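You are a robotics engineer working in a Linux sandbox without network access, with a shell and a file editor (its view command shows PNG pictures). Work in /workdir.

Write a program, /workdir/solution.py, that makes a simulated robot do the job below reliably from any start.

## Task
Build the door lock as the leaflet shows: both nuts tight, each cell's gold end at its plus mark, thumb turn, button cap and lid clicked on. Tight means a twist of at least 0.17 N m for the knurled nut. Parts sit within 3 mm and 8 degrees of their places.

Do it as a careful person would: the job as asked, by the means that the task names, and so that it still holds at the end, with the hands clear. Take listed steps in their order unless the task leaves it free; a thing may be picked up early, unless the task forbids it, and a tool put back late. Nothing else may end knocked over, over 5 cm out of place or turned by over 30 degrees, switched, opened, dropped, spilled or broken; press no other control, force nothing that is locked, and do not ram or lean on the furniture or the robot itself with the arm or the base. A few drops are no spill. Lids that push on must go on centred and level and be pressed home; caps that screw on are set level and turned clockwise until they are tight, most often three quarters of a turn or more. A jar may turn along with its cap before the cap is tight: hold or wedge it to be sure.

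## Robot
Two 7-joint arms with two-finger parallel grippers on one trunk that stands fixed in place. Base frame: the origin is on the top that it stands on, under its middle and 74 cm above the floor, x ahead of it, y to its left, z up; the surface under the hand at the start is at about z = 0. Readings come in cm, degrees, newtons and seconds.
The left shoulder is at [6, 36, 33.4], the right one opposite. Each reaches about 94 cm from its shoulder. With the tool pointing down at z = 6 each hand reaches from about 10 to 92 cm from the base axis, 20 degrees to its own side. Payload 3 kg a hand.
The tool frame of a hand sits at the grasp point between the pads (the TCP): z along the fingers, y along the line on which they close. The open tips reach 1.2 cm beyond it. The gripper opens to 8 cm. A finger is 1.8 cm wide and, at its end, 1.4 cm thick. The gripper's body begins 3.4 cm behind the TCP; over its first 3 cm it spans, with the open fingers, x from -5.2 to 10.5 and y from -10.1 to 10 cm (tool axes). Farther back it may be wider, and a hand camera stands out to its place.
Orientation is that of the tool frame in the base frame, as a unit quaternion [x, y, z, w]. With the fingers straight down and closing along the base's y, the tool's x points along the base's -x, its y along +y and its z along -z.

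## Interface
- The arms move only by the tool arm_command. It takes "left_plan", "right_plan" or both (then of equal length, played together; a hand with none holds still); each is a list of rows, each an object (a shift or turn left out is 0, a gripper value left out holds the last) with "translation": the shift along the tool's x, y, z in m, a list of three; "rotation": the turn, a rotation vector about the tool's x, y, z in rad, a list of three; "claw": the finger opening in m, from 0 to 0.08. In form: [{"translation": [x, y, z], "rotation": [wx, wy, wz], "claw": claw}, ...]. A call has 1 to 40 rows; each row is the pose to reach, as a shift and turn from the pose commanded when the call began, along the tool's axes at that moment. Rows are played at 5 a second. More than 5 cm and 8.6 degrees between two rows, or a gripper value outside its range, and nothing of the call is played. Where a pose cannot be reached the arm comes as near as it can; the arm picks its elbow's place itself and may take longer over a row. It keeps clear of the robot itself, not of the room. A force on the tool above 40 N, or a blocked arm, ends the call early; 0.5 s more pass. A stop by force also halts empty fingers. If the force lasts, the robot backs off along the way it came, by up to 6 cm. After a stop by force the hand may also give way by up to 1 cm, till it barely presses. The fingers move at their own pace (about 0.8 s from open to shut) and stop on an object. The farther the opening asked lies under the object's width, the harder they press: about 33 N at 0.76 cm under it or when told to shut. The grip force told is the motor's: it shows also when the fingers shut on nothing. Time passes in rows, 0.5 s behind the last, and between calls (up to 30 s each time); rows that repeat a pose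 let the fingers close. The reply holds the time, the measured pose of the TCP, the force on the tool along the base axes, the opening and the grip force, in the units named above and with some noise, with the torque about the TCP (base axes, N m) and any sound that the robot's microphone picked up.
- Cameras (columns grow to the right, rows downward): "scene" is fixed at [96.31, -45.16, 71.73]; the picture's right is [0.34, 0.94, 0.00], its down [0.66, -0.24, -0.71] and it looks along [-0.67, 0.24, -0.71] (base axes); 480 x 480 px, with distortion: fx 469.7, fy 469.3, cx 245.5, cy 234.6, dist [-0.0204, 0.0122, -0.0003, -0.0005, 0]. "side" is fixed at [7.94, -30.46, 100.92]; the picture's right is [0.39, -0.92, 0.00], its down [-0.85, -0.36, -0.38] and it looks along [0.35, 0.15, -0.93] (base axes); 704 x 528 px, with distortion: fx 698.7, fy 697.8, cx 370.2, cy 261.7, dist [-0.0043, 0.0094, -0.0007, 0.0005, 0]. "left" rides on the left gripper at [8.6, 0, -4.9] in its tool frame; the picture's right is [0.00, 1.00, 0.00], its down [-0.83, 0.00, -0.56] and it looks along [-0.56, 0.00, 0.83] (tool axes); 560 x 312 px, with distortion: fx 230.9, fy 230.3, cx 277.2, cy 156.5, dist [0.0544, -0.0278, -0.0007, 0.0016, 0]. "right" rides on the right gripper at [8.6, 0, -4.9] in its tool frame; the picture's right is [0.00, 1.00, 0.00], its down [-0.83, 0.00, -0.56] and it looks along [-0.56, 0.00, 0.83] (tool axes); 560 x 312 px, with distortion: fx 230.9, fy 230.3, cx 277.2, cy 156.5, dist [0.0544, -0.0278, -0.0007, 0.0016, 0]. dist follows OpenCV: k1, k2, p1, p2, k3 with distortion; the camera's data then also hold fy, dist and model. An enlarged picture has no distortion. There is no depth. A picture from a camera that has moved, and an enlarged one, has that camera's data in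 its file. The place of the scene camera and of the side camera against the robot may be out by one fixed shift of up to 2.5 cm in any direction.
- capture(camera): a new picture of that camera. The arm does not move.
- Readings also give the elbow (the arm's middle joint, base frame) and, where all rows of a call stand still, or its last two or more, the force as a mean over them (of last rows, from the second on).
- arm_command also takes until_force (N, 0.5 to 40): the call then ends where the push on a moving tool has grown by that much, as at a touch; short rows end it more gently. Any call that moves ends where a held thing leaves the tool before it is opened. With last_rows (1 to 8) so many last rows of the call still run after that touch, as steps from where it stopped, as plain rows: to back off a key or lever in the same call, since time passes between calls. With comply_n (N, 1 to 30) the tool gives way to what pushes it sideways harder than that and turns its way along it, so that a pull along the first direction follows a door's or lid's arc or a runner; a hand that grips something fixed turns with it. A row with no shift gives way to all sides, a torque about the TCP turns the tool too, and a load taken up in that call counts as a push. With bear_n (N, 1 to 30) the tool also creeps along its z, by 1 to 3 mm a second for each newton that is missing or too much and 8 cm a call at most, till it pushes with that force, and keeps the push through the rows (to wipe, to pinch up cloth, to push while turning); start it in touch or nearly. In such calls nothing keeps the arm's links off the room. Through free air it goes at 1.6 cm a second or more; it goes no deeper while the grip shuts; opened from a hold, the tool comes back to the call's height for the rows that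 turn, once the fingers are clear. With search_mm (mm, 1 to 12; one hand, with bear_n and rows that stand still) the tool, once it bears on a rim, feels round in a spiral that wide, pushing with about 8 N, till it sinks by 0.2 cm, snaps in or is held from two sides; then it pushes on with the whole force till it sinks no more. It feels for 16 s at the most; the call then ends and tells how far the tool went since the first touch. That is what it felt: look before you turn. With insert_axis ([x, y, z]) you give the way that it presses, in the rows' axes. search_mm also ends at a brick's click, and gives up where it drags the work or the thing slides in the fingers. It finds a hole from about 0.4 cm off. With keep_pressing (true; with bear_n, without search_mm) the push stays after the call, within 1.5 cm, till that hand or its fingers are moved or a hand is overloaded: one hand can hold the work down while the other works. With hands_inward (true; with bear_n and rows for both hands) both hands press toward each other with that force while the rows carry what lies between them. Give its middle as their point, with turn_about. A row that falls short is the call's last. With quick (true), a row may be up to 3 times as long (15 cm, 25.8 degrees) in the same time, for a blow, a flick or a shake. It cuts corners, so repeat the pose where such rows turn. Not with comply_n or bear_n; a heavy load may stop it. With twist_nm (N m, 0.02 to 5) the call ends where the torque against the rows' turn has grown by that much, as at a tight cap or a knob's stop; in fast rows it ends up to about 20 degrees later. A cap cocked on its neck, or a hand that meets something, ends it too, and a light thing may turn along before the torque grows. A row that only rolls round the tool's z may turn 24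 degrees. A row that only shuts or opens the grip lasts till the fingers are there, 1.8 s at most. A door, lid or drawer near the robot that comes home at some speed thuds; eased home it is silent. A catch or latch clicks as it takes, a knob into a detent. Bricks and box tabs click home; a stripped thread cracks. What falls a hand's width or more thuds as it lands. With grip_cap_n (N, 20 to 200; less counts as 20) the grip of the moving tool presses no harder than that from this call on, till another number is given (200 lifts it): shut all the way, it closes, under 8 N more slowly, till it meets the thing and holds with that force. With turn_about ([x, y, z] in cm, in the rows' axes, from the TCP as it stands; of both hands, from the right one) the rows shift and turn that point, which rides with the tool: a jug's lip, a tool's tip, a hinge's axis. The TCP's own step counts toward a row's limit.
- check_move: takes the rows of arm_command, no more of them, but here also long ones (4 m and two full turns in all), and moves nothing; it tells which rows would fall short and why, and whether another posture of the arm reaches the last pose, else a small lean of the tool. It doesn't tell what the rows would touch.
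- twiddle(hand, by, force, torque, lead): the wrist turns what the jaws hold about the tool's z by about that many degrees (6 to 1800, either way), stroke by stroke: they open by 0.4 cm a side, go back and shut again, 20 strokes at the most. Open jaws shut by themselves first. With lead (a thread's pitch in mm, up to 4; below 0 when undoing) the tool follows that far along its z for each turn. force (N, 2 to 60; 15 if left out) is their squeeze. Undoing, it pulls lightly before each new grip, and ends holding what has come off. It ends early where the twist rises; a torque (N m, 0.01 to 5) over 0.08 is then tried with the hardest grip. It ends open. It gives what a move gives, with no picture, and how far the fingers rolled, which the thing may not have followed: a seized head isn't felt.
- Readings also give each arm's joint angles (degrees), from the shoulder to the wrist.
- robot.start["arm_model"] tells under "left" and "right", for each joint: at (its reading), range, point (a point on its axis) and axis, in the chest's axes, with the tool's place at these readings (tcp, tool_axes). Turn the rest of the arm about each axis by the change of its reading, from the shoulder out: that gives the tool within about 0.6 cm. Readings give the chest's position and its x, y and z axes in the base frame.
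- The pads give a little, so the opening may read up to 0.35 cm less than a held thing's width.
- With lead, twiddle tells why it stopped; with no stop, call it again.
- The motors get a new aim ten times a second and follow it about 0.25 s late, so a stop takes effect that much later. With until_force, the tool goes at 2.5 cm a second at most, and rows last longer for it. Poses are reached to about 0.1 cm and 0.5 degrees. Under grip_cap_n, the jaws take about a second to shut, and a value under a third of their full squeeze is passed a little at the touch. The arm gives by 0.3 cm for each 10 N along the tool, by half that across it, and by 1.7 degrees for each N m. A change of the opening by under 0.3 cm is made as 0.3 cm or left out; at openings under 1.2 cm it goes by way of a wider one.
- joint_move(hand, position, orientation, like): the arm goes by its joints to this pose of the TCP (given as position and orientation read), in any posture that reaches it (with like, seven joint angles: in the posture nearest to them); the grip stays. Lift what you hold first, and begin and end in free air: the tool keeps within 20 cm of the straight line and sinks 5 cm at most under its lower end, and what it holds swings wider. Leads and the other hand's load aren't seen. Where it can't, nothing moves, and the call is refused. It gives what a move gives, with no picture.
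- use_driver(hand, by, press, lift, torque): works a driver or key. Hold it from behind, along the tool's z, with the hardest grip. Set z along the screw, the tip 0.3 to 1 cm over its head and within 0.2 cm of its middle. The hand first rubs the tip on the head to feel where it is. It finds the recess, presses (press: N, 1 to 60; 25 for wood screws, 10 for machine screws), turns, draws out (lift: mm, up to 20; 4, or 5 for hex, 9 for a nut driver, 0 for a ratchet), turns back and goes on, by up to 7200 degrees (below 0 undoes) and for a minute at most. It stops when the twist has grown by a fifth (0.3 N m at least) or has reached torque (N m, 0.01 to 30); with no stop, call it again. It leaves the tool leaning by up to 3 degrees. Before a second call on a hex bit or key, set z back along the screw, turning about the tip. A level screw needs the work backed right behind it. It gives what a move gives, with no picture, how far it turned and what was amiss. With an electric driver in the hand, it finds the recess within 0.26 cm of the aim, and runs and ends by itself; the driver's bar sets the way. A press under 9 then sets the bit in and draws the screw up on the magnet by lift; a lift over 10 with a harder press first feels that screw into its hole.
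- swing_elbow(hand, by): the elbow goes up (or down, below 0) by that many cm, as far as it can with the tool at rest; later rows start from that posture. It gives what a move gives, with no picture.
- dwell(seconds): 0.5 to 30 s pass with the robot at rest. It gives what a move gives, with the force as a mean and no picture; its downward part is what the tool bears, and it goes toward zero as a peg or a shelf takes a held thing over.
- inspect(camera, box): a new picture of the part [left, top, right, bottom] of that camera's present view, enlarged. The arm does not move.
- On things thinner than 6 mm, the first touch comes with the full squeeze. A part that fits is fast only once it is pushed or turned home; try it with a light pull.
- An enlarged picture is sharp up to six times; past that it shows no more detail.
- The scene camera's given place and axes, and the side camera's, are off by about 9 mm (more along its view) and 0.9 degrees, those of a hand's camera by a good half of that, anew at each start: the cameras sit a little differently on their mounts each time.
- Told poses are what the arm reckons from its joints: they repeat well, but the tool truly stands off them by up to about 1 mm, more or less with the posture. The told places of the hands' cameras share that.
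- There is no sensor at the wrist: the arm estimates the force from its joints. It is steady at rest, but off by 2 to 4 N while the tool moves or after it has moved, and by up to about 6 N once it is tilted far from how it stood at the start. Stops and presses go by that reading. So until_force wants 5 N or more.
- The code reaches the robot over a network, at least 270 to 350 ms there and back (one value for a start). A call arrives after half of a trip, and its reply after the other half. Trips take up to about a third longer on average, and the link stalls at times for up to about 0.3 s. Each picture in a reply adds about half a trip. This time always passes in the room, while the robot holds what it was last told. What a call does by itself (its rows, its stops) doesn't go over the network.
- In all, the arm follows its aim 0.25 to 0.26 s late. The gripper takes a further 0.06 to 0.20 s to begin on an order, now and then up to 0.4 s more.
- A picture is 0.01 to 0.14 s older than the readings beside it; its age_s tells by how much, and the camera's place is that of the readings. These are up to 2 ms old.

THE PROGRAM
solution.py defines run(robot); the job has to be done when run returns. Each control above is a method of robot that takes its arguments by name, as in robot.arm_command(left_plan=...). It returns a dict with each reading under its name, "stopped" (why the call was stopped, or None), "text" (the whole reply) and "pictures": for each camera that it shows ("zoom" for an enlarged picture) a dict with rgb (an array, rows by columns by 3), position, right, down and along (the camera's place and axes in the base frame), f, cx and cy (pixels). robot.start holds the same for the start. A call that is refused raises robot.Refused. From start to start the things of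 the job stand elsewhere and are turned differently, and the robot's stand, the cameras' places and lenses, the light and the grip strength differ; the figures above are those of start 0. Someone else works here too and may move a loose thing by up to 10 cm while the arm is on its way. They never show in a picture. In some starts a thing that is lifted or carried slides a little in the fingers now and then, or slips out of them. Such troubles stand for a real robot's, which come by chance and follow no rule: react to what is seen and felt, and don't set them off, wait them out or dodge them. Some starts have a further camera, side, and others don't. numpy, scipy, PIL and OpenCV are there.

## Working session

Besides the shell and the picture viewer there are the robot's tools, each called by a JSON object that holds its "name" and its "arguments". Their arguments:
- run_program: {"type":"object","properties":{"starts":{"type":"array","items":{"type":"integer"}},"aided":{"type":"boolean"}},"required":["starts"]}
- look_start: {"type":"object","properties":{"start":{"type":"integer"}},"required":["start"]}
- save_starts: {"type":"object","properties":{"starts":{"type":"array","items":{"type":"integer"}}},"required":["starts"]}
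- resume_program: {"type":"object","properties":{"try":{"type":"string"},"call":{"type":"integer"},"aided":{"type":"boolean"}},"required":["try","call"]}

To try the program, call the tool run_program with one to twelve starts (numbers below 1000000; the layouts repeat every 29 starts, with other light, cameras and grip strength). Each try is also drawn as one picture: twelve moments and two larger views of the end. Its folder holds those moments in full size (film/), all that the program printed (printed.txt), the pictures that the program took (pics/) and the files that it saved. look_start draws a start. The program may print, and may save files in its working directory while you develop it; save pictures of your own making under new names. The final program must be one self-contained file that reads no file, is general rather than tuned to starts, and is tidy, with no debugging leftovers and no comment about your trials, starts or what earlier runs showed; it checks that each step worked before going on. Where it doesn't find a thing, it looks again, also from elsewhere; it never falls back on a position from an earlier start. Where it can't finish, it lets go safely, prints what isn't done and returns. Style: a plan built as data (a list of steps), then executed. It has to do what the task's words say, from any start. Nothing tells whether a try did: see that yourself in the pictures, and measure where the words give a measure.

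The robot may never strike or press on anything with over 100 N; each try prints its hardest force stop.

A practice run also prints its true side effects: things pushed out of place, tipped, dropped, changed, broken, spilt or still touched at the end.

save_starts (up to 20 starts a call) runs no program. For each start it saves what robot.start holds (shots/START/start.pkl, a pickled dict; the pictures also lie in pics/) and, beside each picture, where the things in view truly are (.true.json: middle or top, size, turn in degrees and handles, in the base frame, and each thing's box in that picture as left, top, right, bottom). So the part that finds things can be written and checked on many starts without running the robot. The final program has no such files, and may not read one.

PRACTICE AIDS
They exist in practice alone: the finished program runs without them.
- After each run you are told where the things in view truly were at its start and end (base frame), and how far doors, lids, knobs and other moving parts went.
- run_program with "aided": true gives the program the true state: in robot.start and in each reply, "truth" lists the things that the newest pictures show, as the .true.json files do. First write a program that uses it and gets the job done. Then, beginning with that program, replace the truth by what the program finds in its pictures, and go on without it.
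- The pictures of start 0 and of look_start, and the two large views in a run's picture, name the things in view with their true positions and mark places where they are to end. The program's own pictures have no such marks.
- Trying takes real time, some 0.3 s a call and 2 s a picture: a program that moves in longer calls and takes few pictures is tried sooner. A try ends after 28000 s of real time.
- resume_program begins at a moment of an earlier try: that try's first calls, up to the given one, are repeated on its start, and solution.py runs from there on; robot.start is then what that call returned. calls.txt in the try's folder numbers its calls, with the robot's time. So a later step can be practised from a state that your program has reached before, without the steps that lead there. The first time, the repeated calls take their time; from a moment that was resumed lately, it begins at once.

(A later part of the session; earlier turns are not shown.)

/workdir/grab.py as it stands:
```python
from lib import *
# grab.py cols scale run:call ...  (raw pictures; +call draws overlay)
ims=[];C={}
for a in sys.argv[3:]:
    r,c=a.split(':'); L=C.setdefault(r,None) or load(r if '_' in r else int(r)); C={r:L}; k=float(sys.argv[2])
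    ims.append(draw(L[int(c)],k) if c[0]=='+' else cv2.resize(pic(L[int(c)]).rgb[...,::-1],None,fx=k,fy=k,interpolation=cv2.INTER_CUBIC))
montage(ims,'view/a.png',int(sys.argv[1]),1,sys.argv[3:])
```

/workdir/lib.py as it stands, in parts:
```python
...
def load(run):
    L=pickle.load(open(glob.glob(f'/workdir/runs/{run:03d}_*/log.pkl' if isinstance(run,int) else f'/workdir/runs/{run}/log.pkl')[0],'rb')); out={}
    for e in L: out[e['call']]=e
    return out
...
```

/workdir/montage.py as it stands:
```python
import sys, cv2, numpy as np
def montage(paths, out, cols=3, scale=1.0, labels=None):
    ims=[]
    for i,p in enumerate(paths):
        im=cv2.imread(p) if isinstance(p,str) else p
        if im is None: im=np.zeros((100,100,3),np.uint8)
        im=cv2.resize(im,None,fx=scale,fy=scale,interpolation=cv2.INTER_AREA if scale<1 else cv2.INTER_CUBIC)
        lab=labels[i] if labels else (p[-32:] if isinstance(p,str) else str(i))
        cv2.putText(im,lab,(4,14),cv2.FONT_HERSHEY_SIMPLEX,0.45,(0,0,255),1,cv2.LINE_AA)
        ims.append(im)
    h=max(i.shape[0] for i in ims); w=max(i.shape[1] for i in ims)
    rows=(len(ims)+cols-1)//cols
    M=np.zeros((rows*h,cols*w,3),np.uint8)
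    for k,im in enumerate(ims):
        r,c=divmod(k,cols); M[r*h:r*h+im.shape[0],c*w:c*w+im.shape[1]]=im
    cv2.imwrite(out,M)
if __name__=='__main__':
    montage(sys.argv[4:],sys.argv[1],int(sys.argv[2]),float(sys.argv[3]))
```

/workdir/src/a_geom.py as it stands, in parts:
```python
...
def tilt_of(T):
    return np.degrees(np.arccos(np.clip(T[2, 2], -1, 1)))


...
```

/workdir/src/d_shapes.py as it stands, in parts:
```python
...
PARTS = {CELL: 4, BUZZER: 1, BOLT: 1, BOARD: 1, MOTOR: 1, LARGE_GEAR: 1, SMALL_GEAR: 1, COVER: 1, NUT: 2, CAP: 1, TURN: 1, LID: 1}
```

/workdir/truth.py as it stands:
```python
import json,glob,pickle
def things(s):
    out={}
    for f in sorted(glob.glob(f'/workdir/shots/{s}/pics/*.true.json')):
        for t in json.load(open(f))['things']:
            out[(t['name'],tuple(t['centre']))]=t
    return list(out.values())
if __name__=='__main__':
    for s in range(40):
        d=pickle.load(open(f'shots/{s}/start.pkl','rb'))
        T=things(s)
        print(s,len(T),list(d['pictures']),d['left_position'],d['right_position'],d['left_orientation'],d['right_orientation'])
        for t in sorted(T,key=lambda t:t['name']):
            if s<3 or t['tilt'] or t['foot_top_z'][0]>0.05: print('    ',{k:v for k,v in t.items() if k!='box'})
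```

```bash
cd /workdir && awk -F: '$1>=405 && $1<=520' runs/033_start10/trace.txt | cut -c1-220 | head -60; echo ------; awk -F: '$1>=455 && $1<=520' runs/033_start13/trace.txt | cut -c1-220 | head -40; echo -----; awk -F: '$1>=475 && $1<=560' runs/033_start16/trace.txt | cut -c1-220 | head -50
```

```text
405: host [-0.05 0.04 -0.04 -0.00 -0.00 0.04] 0.79
406: over seat [-0.03 0.02 0.04 0.08 0.26 0.03] [1.70 -0.90 -2.30]
407: down False [-0.02 -0.02 -0.03] [-0.40 0.40 1.60] TRUE [0.13 0.24 -0.04] 0 tilt 0
411: seated [0.00 -0.01 0.08 -0.38 0.58 -0.32] 0.79 0.91 0.59 TRUE [0.09 0.19 0.00] 0 tilt 0
411: == motor direct left 11.32 1.80 0.00 792.80 daring 0.00 
415: examine motor [27.13 -1.63 0.00] 56.60 0 ['0:0.76/0.91'] TRUE [0.14 0.17 -0.05] -0 tilt 0
417: near [0.09 0.01 0.00 -0.00 0.00 -0.18] 0.77 TRUE [0.18 0.24 -0.05] -1 tilt 0
419: grip [0.00 -0.00 0.00 0.26 0.01 -0.01] 1.72 1.80 [26.70]
422:    >> arm_command None stopped in row 10 (left hand): the held thing left the tool; the commanded pose is now the measured one
422:    !! trouble: the left hand did not get where it was sent stopped in row 10 (left hand): the held thing left the tool; the commanded pose is now the measured one {'left_position': [28.68, -19.85, 7.82], 'left_force
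423: DROPPED motor [28.71 -19.85 7.78] [([28.5, -21.8, 1.6], 14)]
427: station left [6.00 9.00 0.70] 828.90
428:   hit motor 180.00 0.61
429: examine motor [50.57 -23.67 0.00] -93.87 None ['180:0.22/0.11', '180:0.15/0.06', '180:0.12/0.05', '180:0.23/0.08', '180:0.12/0.04', '180:0.16/0.06', '180:0.18/0.07', '180:0.09/0.03', '180:0.14/0.05', '180:0.06/0.02'
429:   hit motor 180.00 0.60
430: examine motor [50.56 -25.94 0.00] -96.37 None ['180:0.12/0.07', '180:0.14/0.06', '180:0.13/0.05', '180:0.22/0.10', '180:0.08/0.03', '180:0.14/0.06', '180:0.19/0.10', '180:0.11/0.05', '180:0.08/0.03', '180:0.13/0.05'
430:   hit motor 90.00 0.57
431: examine motor [50.38 -28.51 0.00] 91.36 None ['90:0.18/0.08', '90:0.16/0.06', '90:0.08/0.03', '90:0.09/0.03', '90:0.17/0.06', '90:0.19/0.07', '90:0.19/0.09', '90:0.19/0.07', '90:0.16/0.05', '90:0.21/0.08', '90:0.11/
431:   hit motor 90.00 0.47
432: examine motor [49.92 -24.75 0.00] 61.25 None ['90:0.03/0.02', '90:0.03/0.02', '90:0.07/0.04', '90:0.04/0.02', '90:0.05/0.02', '90:0.06/0.03', '90:0.05/0.02', '90:0.05/0.03', '90:0.05/0.03', '90:0.05/0.03', '90:0.05/
432:   hit motor 90.00 0.46
433: examine motor [49.69 -27.05 0.00] -1.74 None ['90:0.15/0.09', '90:0.16/0.11', '90:0.18/0.12', '90:0.18/0.10', '90:0.20/0.11', '90:0.20/0.11', '90:0.18/0.09', '90:0.18/0.08', '90:0.14/0.07', '90:0.18/0.10', '90:0.18/
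433:   hit motor 90.00 0.43
434: examine motor [50.58 -13.45 0.00] 45.30 None ['90:0.08/0.06', '90:0.12/0.09', '90:0.09/0.06', '90:0.17/0.11', '90:0.12/0.08', '90:0.09/0.06', '90:0.17/0.09', '90:0.13/0.07', '90:0.10/0.05', '90:0.14/0.09', '90:0.10/
438: station left [3.00 -21.00 0.70] 858.50
439:   hit motor 90.00 0.59
440: examine motor [10.63 -29.01 0.00] -85.74 None ['90:0.12/0.09', '90:0.12/0.09', '90:0.13/0.09', '90:0.14/0.11', '90:0.13/0.08', '90:0.13/0.08', '90:0.14/0.09', '90:0.13/0.07', '90:0.12/0.07', '90:0.13/0.09', '90:0.10
440:   hit motor 90.00 0.58
441: examine motor [-0.43 -26.24 0.00] -16.62 None ['90:0.06/0.04', '90:0.06/0.04', '90:0.06/0.03', '90:0.05/0.03', '90:0.08/0.05', '90:0.06/0.03', '90:0.06/0.03', '90:0.04/0.03', '90:0.06/0.04', '90:0.04/0.03', '90:0.03
441:   hit motor 90.00 0.56
442: examine motor [-10.40 -20.19 0.00] -136.17 None ['90:0.03/0.03', '90:0.02/0.01', '90:0.04/0.03', '90:0.03/0.02', '90:0.04/0.02', '90:0.05/0.03', '90:0.03/0.01', '90:0.04/0.02', '90:0.03/0.02', '90:0.01/0.01', '90:0.
442:   hit motor 90.00 0.47
443: examine motor [2.44 -26.48 0.00] -159.40 None ['90:0.15/0.10', '90:0.05/0.02', '90:0.07/0.03', '90:0.10/0.05', '90:0.11/0.05', '90:0.13/0.07', '90:0.10/0.05', '90:0.11/0.05', '90:0.04/0.02', '90:0.08/0.03', '90:0.12
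443:    !! trouble: no hand can look there
447: station left [-30.00 -18.00 0.70] 879.70
448:   hit motor 90.00 0.53
449: examine motor [6.08 26.24 0.00] 121.42 None ['90:0.01/0.01', '90:0.04/0.02', '90:0.11/0.07', '90:0.07/0.03', '90:0.04/0.02', '90:0.08/0.04', '90:0.06/0.03', '90:0.06/0.03', '90:0.11/0.06', '90:0.09/0.05', '90:0.04/0
449:   hit motor 90.00 0.42
450: examine motor [4.85 26.87 0.00] 11.41 None ['90:0.08/0.05', '90:0.07/0.03', '90:0.09/0.04', '90:0.10/0.04', '90:0.10/0.04', '90:0.15/0.08', '90:0.17/0.09', '90:0.17/0.07', '90:0.08/0.03', '90:0.07/0.02', '90:0.08/0.
450:   hit motor 90.00 0.41
451: examine motor [6.90 27.60 0.00] 42.78 None ['90:0.25/0.15', '90:0.11/0.05', '90:0.06/0.02', '90:0.03/0.01', '90:0.11/0.05', '90:0.14/0.09', '90:0.24/0.11', '90:0.12/0.05', '90:0.07/0.03', '90:0.12/0.04', '90:0.12/0.
451:    !! trouble: no hand can look there
451:    !! trouble: no hand can look there
451:    !! trouble: no hand can look there
456: station right [51.00 9.00 0.70] 900.40
457:   hit motor 90.00 0.63
458: examine motor [8.22 -46.47 0.00] -146.45 None ['90:0.07/0.05', '90:0.08/0.05', '90:0.07/0.05', '90:0.10/0.07', '90:0.08/0.05', '90:0.10/0.06', '90:0.10/0.07', '90:0.08/0.05', '90:0.07/0.05', '90:0.07/0.05', '90:0.06
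458:   hit motor 90.00 0.60
459: examine motor [13.48 -40.79 0.00] 158.66 None ['90:0.01/0.01', '90:0.04/0.03', '90:0.03/0.02', '90:0.01/0.00', '90:0.03/0.02', '90:0.02/0.01', '90:0.02/0.01', '90:0.02/0.01', '90:0.02/0.01', '90:0.03/0.02', '90:0.03
459:   hit motor 90.00 0.57
460: examine motor [13.72 -39.51 0.00] 136.15 None ['90:0.03/0.02', '90:0.03/0.02', '90:0.05/0.02', '90:0.02/0.01', '90:0.02/0.01', '90:0.03/0.01', '90:0.03/0.02', '90:0.02/0.01', '90:0.03/0.01', '90:0.02/0.01', '90:0.04
460:   hit motor 90.00 0.55
461: examine motor [9.01 -44.24 0.00] 58.41 None ['90:0.07/0.04', '90:0.04/0.02', '90:0.10/0.05', '90:0.08/0.04', '90:0.05/0.03', '90:0.11/0.07', '90:0.06/0.04', '90:0.05/0.02', '90:0.03/0.02', '90:0.03/0.01', '90:0.04/0
461:   hit motor 180.00 0.50
462: examine motor [11.13 -41.63 0.00] 47.42 None ['180:0.14/0.08', '180:0.06/0.03', '180:0.03/0.01', '180:0.02/0.01', '180:0.03/0.01', '180:0.07/0.04', '180:0.06/0.03', '180:0.06/0.03', '180:0.07/0.03', '180:0.04/0.02',
462:   hit motor 90.00 0.47
463: examine motor [12.24 -40.03 0.00] 63.59 None ['90:0.09/0.06', '90:0.03/0.02', '90:0.02/0.01', '90:0.02/0.01', '90:0.03/0.01', '90:0.11/0.06', '90:0.04/0.02', '90:0.07/0.03', '90:0.06/0.03', '90:0.04/0.02', '90:0.07/
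463:   hit motor 90.00 0.46
464: examine motor [6.50 -44.19 0.00] 17.58 None ['90:0.18/0.12', '90:0.15/0.10', '90:0.18/0.10', '90:0.10/0.05', '90:0.08/0.04', '90:0.08/0.04', '90:0.12/0.07', '90:0.21/0.11', '90:0.15/0.07', '90:0.10/0.05', '90:0.09/0
468: station right [-36.00 33.00 0.70] 930.40
------
455: examine board [50.41 -26.97 0.00] -44.72 0 ['0:0.66/0.51', '0:0.95/1.06'] TRUE [0.16 -0.08 0.00] -0 tilt 0
455:    !! trouble: it does not lie as it did
455: == board direct left 8.56 1.40 0.00 859.50 daring 0.00 
460: examine board [50.26 -27.28 0.00] 135.78 0 ['0:0.95/1.07'] TRUE [0.17 -0.06 0.00] -0 tilt 0
462: near [-0.01 0.01 -0.02 -0.00 -0.00 0.02] 0.98 TRUE [0.16 -0.08 -0.02] -0 tilt 0
464: grip [-0.01 0.02 -0.06 -0.21 0.09 0.20] 1.30 1.40 [32.00]
467:    >> joint_move None stopped (left hand): the held thing left the tool; the commanded pose is now the measured one
467:    !! trouble: the left arm was stopped on its way
468: DROPPED board [33.39 -22.39 13.15] [([33.4, -22.2, 2.9], 0)]
471: station left [9.00 -18.00 0.70] 889.70
473: examine small gear [19.47 -7.24 0.00] 4.92 0 ['0:0.95/0.57', '0:0.95/0.56', '0:0.05/0.03'] TRUE [-0.16 -0.06 0.00] -4 tilt 0
475: station left [12.00 12.00 0.70] 899.10
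477: station left [-30.00 12.00 0.70] 905.10
485: station right [45.00 15.00 0.70] 921.40
487: station right [-9.00 15.00 0.70] 928.00
490:    !! trouble: joint_move was refused: it found no way there; nothing moved
489: REFUSED joint_move joint_move was refused: it found no way there; nothing moved [8.72 -9.89 57.58] [87.67 -85.00 -3.97 160.00 0.96 49.97 78.47]
493: station right [-42.00 -21.00 0.70] 941.10
503:    !! trouble: no free way for the left arm
506: station right [18.00 15.00 0.70] 988.20
514: station left [-12.00 -27.00 0.70] 1005.40
519: station left [27.00 21.00 0.70] 1015.40
-----
477: examine nut [23.90 7.61 0.00] 5.28 0 ['0:0.95/1.14'] TRUE [-0.05 -0.03 0.00] 4 tilt 0
479: near [-0.01 -0.00 -0.01 -0.00 0.00 -1.02] 0.95 TRUE [-0.06 -0.03 -0.01] 3 tilt 0
481: grip [-0.02 0.02 0.04 0.23 0.01 0.12] 1.97 2.40 [38.20]
484:    >> joint_move None stopped (right hand): the held thing left the tool; the commanded pose is now the measured one
484:    !! trouble: the right arm was stopped on its way
485: DROPPED nut [38.86 24.60 12.64] [([39.0, 25.4, 5.3], 90), ([31.3, 12.8, 0.3], 90)]
489: station right [9.00 -18.00 0.70] 959.40
490:   hit nut 90.00 0.37
491: examine nut [29.64 14.45 0.00] -63.13 90 ['90:0.22/0.12', '90:0.12/0.06', '90:0.13/0.05', '90:0.12/0.05', '90:0.15/0.06', '90:0.14/0.06', '90:0.17/0.08', '90:0.05/0.03', '90:0.05/0.02', '90:0.07/0.03', '90:0.07/0.03
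493: station right [-12.00 9.00 0.70] 969.10
494:   hit nut 0.00 0.66
495: examine nut [59.19 30.06 0.00] 0.00 None ['0:0.29/0.16', '0:0.28/0.16', '0:0.16/0.08', '90:0.22/0.13', '90:0.24/0.14', '90:0.51/0.29', '90:0.26/0.13', '90:0.51/0.31', '90:0.37/0.22', '90:0.10/0.06', '90:0.31/0.20', 
495:   hit nut 90.00 0.57
496: examine nut [58.12 30.92 0.00] 60.92 None ['90:0.49/0.28', '90:0.21/0.11', '90:0.16/0.08', '90:0.34/0.21', '90:0.05/0.03', '90:0.52/0.33', '90:0.51/0.31', '90:0.15/0.08', '90:0.11/0.06', '90:0.08/0.05', '90:0.21/0.1
497: station right [36.00 21.00 0.70] 977.50
503: station left [-45.00 0.00 0.70] 990.60
506: station left [9.00 18.00 0.70] 998.30
514: station right [39.00 -21.00 0.70] 1015.10
515:    !! trouble: no hand can look there
529: station left [57.00 -3.00 0.70] 1054.20
540: station left [3.00 15.00 0.70] 1080.60
549: station left [57.00 -18.00 0.70] 1101.60
550:    !! trouble: no hand can look there
556: station left [42.00 -12.00 0.70] 1114.20
557:   hit nut 90.00 0.41
558: examine nut [29.14 13.32 0.00] 41.93 90 ['90:0.14/0.08', '90:0.15/0.09', '90:0.07/0.04', '90:0.15/0.07', '90:0.25/0.13', '90:0.16/0.10', '90:0.05/0.03', '90:0.12/0.08', '90:0.12/0.08', '90:0.07/0.04', '90:0.27/0.15'
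559: station left [57.00 27.00 0.70] 1119.80
```

```bash
cd /workdir && python - <<'E'
from lib import *
for r,c in (('033_start10',427),('033_start13',471),('033_start16',489)):
    L=load(r); print(r,[k for k in L if c-8<k<c+30])
E
cat runs/033_start10/printed.txt | cut -c1-250 | head -30; ls runs/033_start10 runs/033_start10/film
```

```text
033_start10 [428, 429, 430, 431, 432, 433, 434, 439, 440, 441, 442, 443, 448, 449, 450, 451]
033_start13 [472, 473, 476, 478, 486, 488, 494]
033_start16 [490, 491, 494, 495, 496, 498, 504, 507, 515]
Trouble with the cell: it is not under the hand.
Trouble with the board: the right arm was stopped on its way.
Trouble with the motor: the left hand did not get where it was sent.
Stopped: no hand can take the motor.
Not done: motor, large gear, small gear, cover, nut, nut, button cap, thumb turn, lid
runs/033_start10:
calls.txt
film
film.png
log.pkl
pics
printed.txt
solution.py
trace.txt

runs/033_start10/film:
00_0s.png
01_45s.png
02_78s.png
03_142s.png
04_227s.png
05_353s.png
06_496s.png
07_685s.png
08_847s.png
09_1044s.png
10_1225s.png
11_1489s.png
```

```bash
cd /workdir && python grab.py 2 1.7 033_start10:428 033_start13:472 033_start16:490 033_start16:498
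```

```text
(no output)
```

View /workdir/view/a.png

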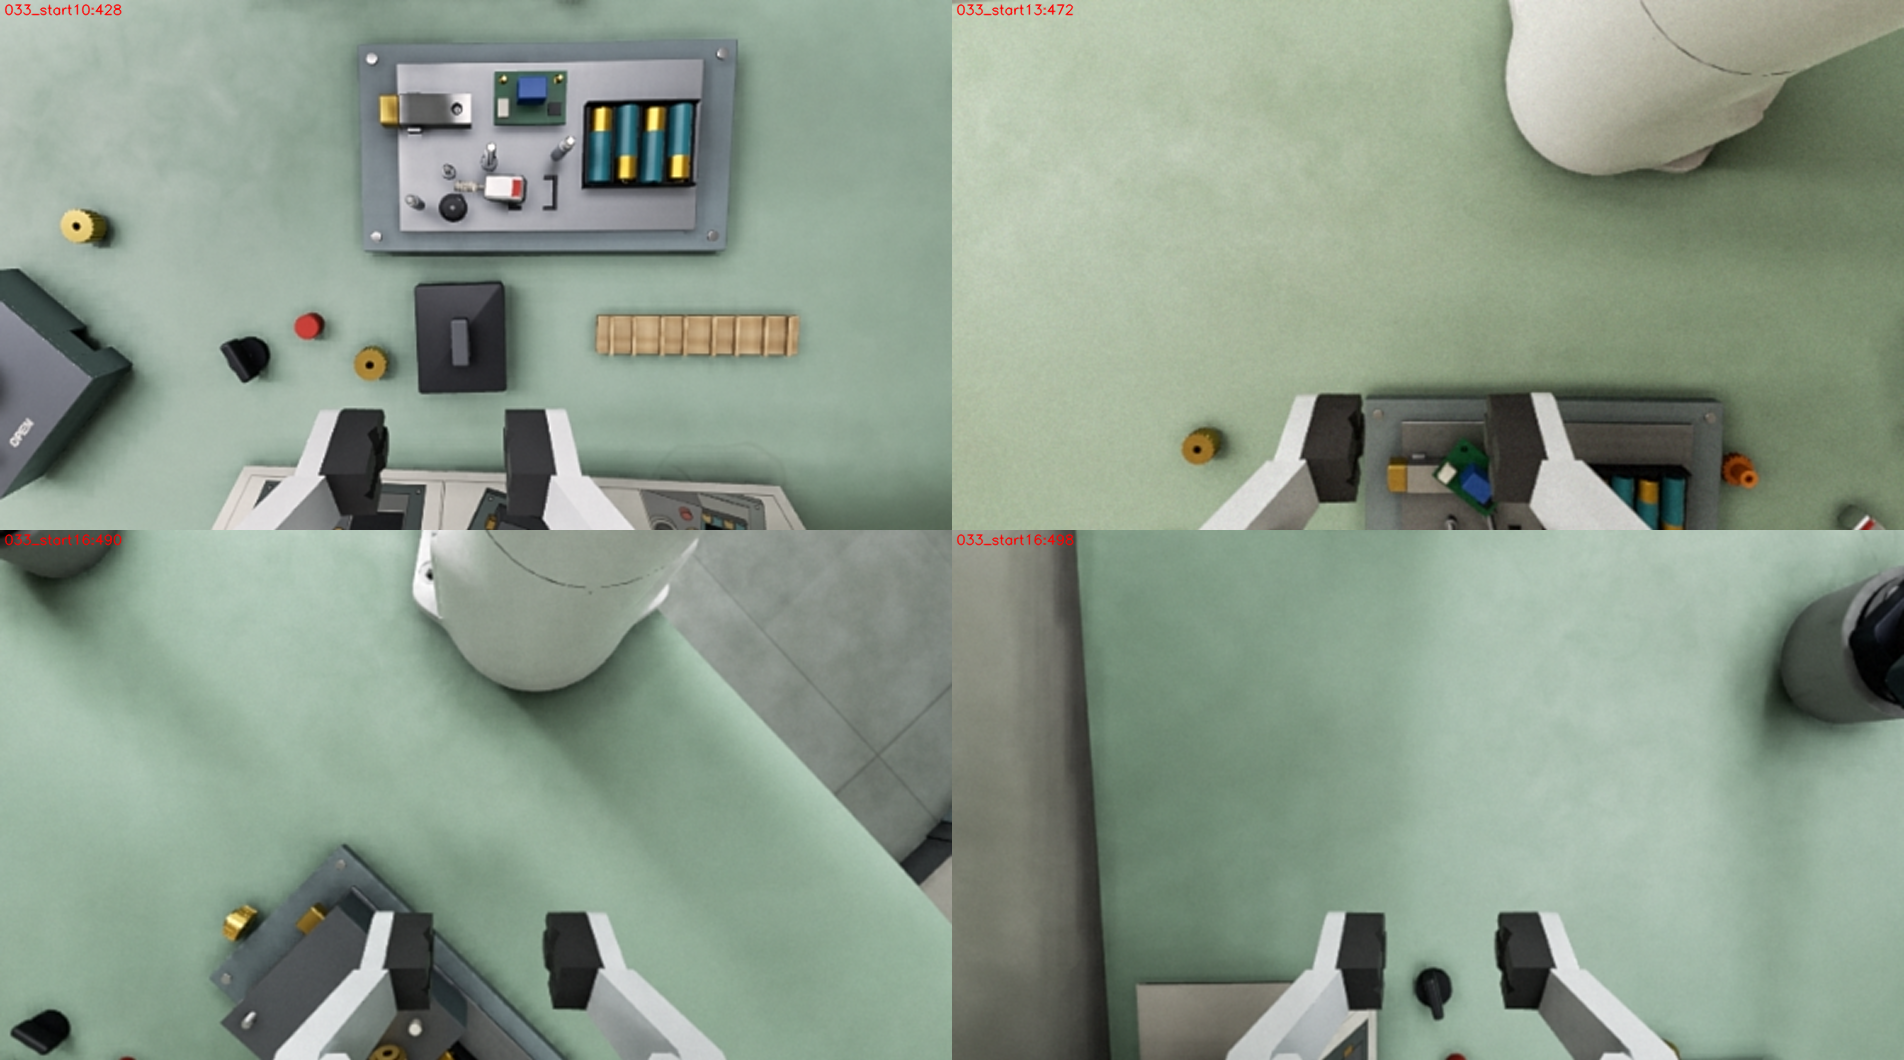

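```bash
cd /workdir && python - <<'E'
from lib import *
for r,c,n in (('033_start10',428,'worm motor'),('033_start13',472,'circuit board'),('033_start16',490,'knurled nut')):
    L=load(r)
    for t in L[c]['read']['truth']:
        if t['name']==n: print(t)
for k in PARTS: print(k.name,[ (round(tilt_of(l.rest)),len(l.grips),round(l.height,2)) for l in k.lies], len(k.skin))
E
sed -n '484,490p' runs/033_start16/calls.txt | cut -c1-200; awk -F: '$1>=225 && $1<=300' runs/033_start13/trace.txt | cut -c1-330 | grep -v examine | head -40
```

```text
{'name': 'worm motor', 'centre': [28.4, -22.9, 2.5], 'size': [5.0, 1.8, 1.7], 'yaw': -95.0, 'tilt': 14, 'foot_top_z': [1.1, 4.0]}
{'name': 'circuit board', 'centre': [33.4, -22.2, 3.7], 'size': [5.0, 3.6, 1.6], 'yaw': -83.0, 'tilt': 0, 'foot_top_z': [2.9, 4.5]}
{'name': 'knurled nut', 'centre': [39.0, 25.4, 6.0], 'size': [2.2, 2.2, 1.4], 'yaw': 91.0, 'tilt': 90, 'foot_top_z': [4.6, 7.4]}
{'name': 'knurled nut', 'centre': [31.3, 12.8, 1.0], 'size': [2.2, 2.2, 1.4], 'yaw': 149.0, 'tilt': 90, 'foot_top_z': [-0.4, 2.4]}
cell [(0, 5, np.float64(1.4)), (90, 4, np.float64(5.0))] 312
buzzer [(0, 3, np.float64(1.3)), (90, 3, np.float64(1.39)), (180, 3, np.float64(1.3))] 170
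bolt [(0, 5, np.float64(1.3)), (90, 1, np.float64(2.0)), (90, 4, np.float64(6.37)), (90, 4, np.float64(6.37))] 496
board [(0, 4, np.float64(1.6)), (180, 4, np.float64(1.6)), (145, 2, np.float64(2.59)), (123, 2, np.float64(3.1))] 564
motor [(0, 3, np.float64(1.71)), (90, 1, np.float64(1.78)), (90, 1, np.float64(1.78)), (180, 3, np.float64(1.71)), (90, 2, np.float64(5.03))] 270
large gear [(0, 2, np.float64(1.6)), (90, 2, np.float64(3.57)), (124, 2, np.float64(3.27)), (180, 2, np.float64(1.6))] 438
small gear [(0, 2, np.float64(1.6)), (112, 2, np.float64(2.44)), (180, 2, np.float64(1.6))] 268
cover [(0, 1, np.float64(4.5))] 2319
nut [(0, 2, np.float64(1.4)), (90, 2, np.float64(2.24)), (180, 2, np.float64(1.4))] 294
button cap [(0, 2, np.float64(1.2)), (84, 2, np.float64(2.0)), (180, 2, np.float64(1.2))] 162
thumb turn [(0, 3, np.float64(2.2)), (122, 1, np.float64(2.91)), (77, 2, np.float64(3.54)), (180, 3, np.float64(2.2))] 508
lid [(0, 3, np.float64(3.2)), (90, 1, np.float64(6.6)), (90, 2, np.float64(8.2)), (160, 3, np.float64(4.27)), (180, 3, np.float64(3.3))] 1418
484 948.2 s joint_move
485 949.3 s arm_command
486 950.5 s arm_command
487 952.0 s arm_command
488 955.7 s joint_move
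489 959.4 s joint_move
490 959.8 s capture
225: == cell relay right 20.19 5.00 15.00 386.70 daring 0.00 
237: near [0.01 0.00 0.01 0.00 0.00 0.07] 0.88 TRUE [-0.02 -0.19 0.01] -180 tilt 175
238:    !! trouble: the hand met something stopped in row 6 (right hand): the force on the tool changed by as much as was asked; the commanded pose now lies on the row's line, as far along as the tool got {'right_position': [50.17, -2.45, 2.62], 'right_force': [-1.1, 0.8, 3.1], 'right_joint angles': [16.4, 34.3, 18.8, 130.5, 6.7
238: == cell relay left 19.24 5.00 15.00 415.40 daring 0.00 
251: near [0.01 -0.00 0.01 0.00 0.00 -0.09] 0.89 TRUE [0.02 -0.18 0.01] -180 tilt 175
252:    !! trouble: the hand met something stopped in row 6 (left hand): the force on the tool changed by as much as was asked; the commanded pose now lies on the row's line, as far along as the tool got {'left_position': [50.23, -2.48, 2.5], 'left_force': [-1.1, -0.8, 3.2], 'left_joint angles': [95.5, 61.1, -54.6, 107.8, 47.5, 
252: == cell relay left 16.50 5.00 25.00 445.90 daring 0.00 
261: near [0.00 0.00 -0.01 0.00 -0.00 0.08] 0.98 TRUE [0.10 0.17 -0.01] -180 tilt 175
262:    !! trouble: the hand met something stopped in row 6 (left hand): the force on the tool changed by as much as was asked; the commanded pose now lies on the row's line, as far along as the tool got {'left_position': [50.28, -2.11, 2.7], 'left_force': [-2.7, -0.5, 2.8], 'left_joint angles': [53.6, 41.6, -8.7, 105.2, -18.9, 
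262: == cell relay right 18.66 5.00 25.00 468.50 daring 0.00 
275: near [0.00 0.01 -0.00 0.00 -0.00 -0.00] 0.99 TRUE [0.02 0.15 -0.00] -180 tilt 175
276:    !! trouble: the hand met something stopped in row 6 (right hand): the force on the tool changed by as much as was asked; the commanded pose now lies on the row's line, as far along as the tool got {'right_position': [50.36, -1.92, 2.68], 'right_force': [-1.8, -0.6, 5.9], 'right_joint angles': [5.9, 38.4, 32.7, 129.9, 39.
276: == cell relay right 20.95 5.00 25.00 498.70 daring 0.00 
284: near [-0.00 0.00 -0.00 0.00 -0.00 0.13] 0.98 TRUE [-0.01 0.18 -0.00] -180 tilt 175
285:    !! trouble: the hand met something stopped in row 6 (right hand): the force on the tool changed by as much as was asked; the commanded pose now lies on the row's line, as far along as the tool got {'right_position': [50.32, -1.83, 2.43], 'right_force': [-2.7, -0.2, 5.7], 'right_joint angles': [6.7, 38.7, 32.2, 129.4, 41.
285: == cell relay left 19.18 5.00 25.00 517.10 daring 0.00 
299: near [0.01 0.01 -0.02 0.00 -0.00 0.38] 0.99 TRUE [0.10 0.15 -0.02] -180 tilt 175
```

```bash
cd /workdir && python - <<'E'
from lib import *
L=load('033_start13'); print([k for k in L if 225<k<255])
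L=load('033_start22'); print([k for k in L if 375<k<410])
L=load('033_start20'); print([k for k in L if 215<k<235])
E
grep -n 'met something\|no room' runs/033_start22/trace.txt runs/033_start20/trace.txt | cut -c1-330; python grab.py 2 1.6 033_start13:+237 033_start13:+251
```

```text
[233, 234, 236, 237, 247, 248, 250, 251]
[384, 385, 386, 388, 389, 399, 401, 402]
[216, 219, 220, 221, 223, 228, 229, 230, 232]
runs/033_start22/trace.txt:204:390:    !! trouble: the hand met something stopped in row 6 (right hand): the force on the tool changed by as much as was asked; the commanded pose now lies on the row's line, as far along as the tool got {'right_position': [37.19, 4.57, 2.78], 'right_force': [-2.0, 0.1, 2.0], 'right_joint angles':
runs/033_start22/trace.txt:213:414:    !! trouble: there is no room for the fingers
runs/033_start22/trace.txt:225:444:    !! trouble: the hand met something stopped in row 6 (right hand): the force on the tool changed by as much as was asked; the commanded pose now lies on the row's line, as far along as the tool got {'right_position': [37.12, 4.62, 2.81], 'right_force': [-0.7, -0.5, -0.1], 'right_joint angles
runs/033_start22/trace.txt:236:467:    !! trouble: the hand met something stopped in row 6 (left hand): the force on the tool changed by as much as was asked; the commanded pose now lies on the row's line, as far along as the tool got {'left_position': [37.24, 4.59, 2.77], 'left_force': [0.4, 1.0, 0.6], 'left_joint angles': [94.
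runs/033_start22/trace.txt:241:483:    !! trouble: there is no room for the fingers
runs/033_start22/trace.txt:252:506:    !! trouble: there is no room for the fingers
runs/033_start20/trace.txt:151:224:    !! trouble: the hand met something stopped in row 6 (left hand): the force on the tool changed by as much as was asked; the commanded pose now lies on the row's line, as far along as the tool got {'left_position': [30.76, -2.11, 2.36], 'left_force': [0.3, -0.1, 0.3], 'left_joint angles': [6
runs/033_start20/trace.txt:156:233:    !! trouble: the hand met something stopped in row 5 (left hand): the force on the tool changed by as much as was asked; the commanded pose now lies on the row's line, as far along as the tool got {'left_position': [30.85, -2.5, 2.41], 'left_force': [-1.1, 2.7, 0.4], 'left_joint angles': [18
```

View /workdir/view/a.png

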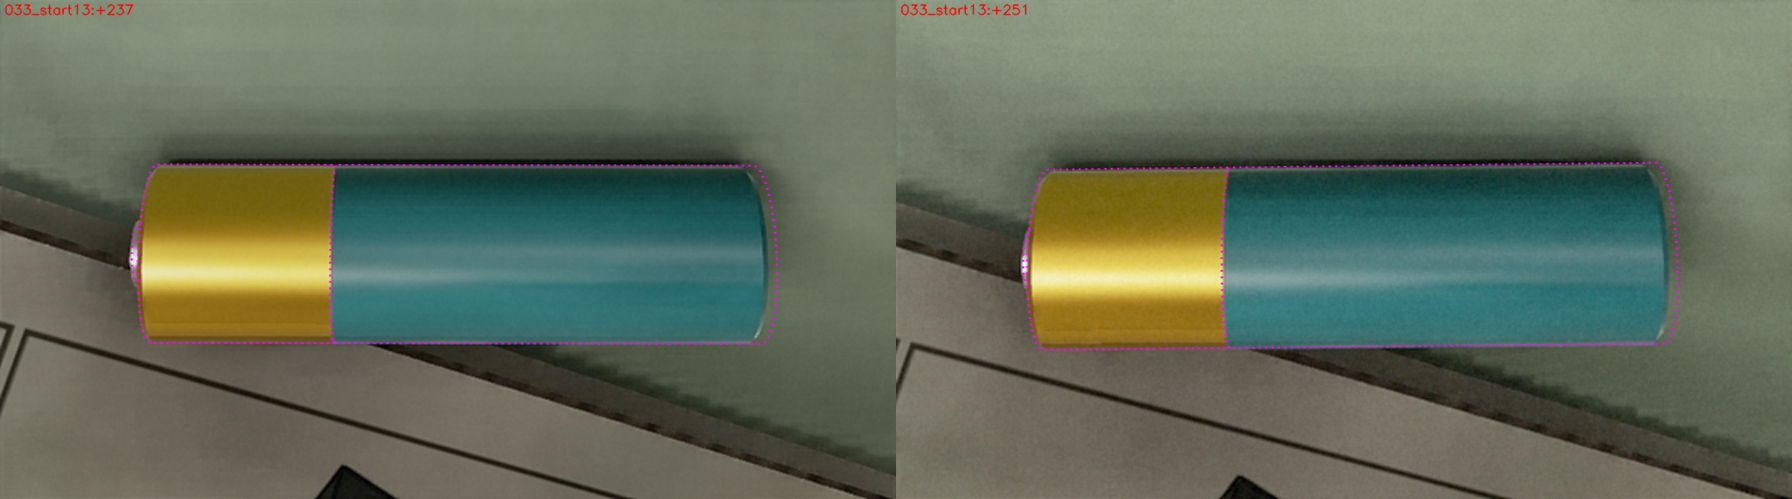

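```bash
cd /workdir && python grab.py 3 1.1 033_start22:+384 033_start22:+389 033_start22:+402 033_start20:+219 033_start20:+223 033_start20:+232;  awk -F: '$1>=355 && $1<=520' runs/033_start22/trace.txt | cut -c1-150 | grep -v 'examine\|hit\|station' | head -50
```

```text
356: grip [-0.03 -0.01 0.02 -0.11 -0.01 -0.14] 4.91 5.00 [29.30]
360: in hand [0.06 -0.04 -0.04 0.02 -0.00 0.26] 0.98 [0.21 -0.03 -0.03 0.77 -9.30 1.35] 0.99 4.91
361: host [-0.11 0.00 -0.03 -0.00 -0.00 0.01] 0.57
362: over seat [-0.00 0.01 0.02 0.10 0.08 0.04] [0.90 1.10 0.00]
363: down True [0.06 -0.06 0.29] [0.40 1.80 0.70] TRUE [-0.17 0.18 -0.28] 0 tilt 0
369: pressed [-0.01 0.01 0.15] [1.80 1.20 1.80] 0 TRUE [-0.07 0.18 -0.33] 0 tilt 12
372: pressed [-0.11 -0.01 0.08] [-1.20 1.10 1.90] 0 TRUE [-0.07 0.08 -0.03] 0 tilt 12
375: seated [-0.01 -0.02 0.03 -0.61 0.04 0.57] 0.77 0.96 0.57 TRUE [-0.07 -0.04 0.00] 0 tilt 12
375: == cell relay right 28.35 1.40 25.00 748.00 daring 0.00 
389: near [0.01 0.00 -0.02 -0.00 0.00 0.05] 0.93 TRUE [-0.14 -0.05 -0.02] -180 tilt 161
390:    !! trouble: the hand met something stopped in row 6 (right hand): the force on the tool changed by as much as was asked; the commanded pose no
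402: == cell relay right 35.10 1.40 25.00 812.60 daring 0.00 
414: near [-0.00 -0.02 -0.04 0.01 -0.00 -0.01] 0.94 TRUE [-0.05 0.23 -0.04] -180 tilt 161
414:    !! trouble: there is no room for the fingers
428: == cell relay right 33.31 1.40 25.00 882.20 daring 0.00 
443: near [0.01 -0.00 -0.01 -0.00 0.00 -0.06] 0.93 TRUE [-0.14 -0.03 -0.01] -180 tilt 161
444:    !! trouble: the hand met something stopped in row 6 (right hand): the force on the tool changed by as much as was asked; the commanded pose no
458: == cell relay left 32.37 1.40 25.00 957.70 daring 0.00 
466: near [0.02 -0.01 -0.01 -0.00 -0.00 0.43] 0.94 TRUE [-0.07 -0.13 -0.01] -180 tilt 161
467:    !! trouble: the hand met something stopped in row 6 (left hand): the force on the tool changed by as much as was asked; the commanded pose now
467: == cell relay right 32.71 1.40 25.00 979.60 daring 0.00 
483: near [0.00 -0.00 -0.01 0.01 -0.00 -0.00] 0.95 TRUE [-0.05 0.23 -0.01] -180 tilt 161
483:    !! trouble: there is no room for the fingers
499: == cell relay left 35.08 1.40 25.00 1054.80 daring 0.00 
506: near [0.00 -0.00 -0.02 -0.01 -0.00 -0.04] 0.93 TRUE [-0.07 0.13 -0.02] -179 tilt 161
506:    !! trouble: there is no room for the fingers
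506: == cell relay right 17.54 1.40 0.00 1071.50 daring 0.00 
```

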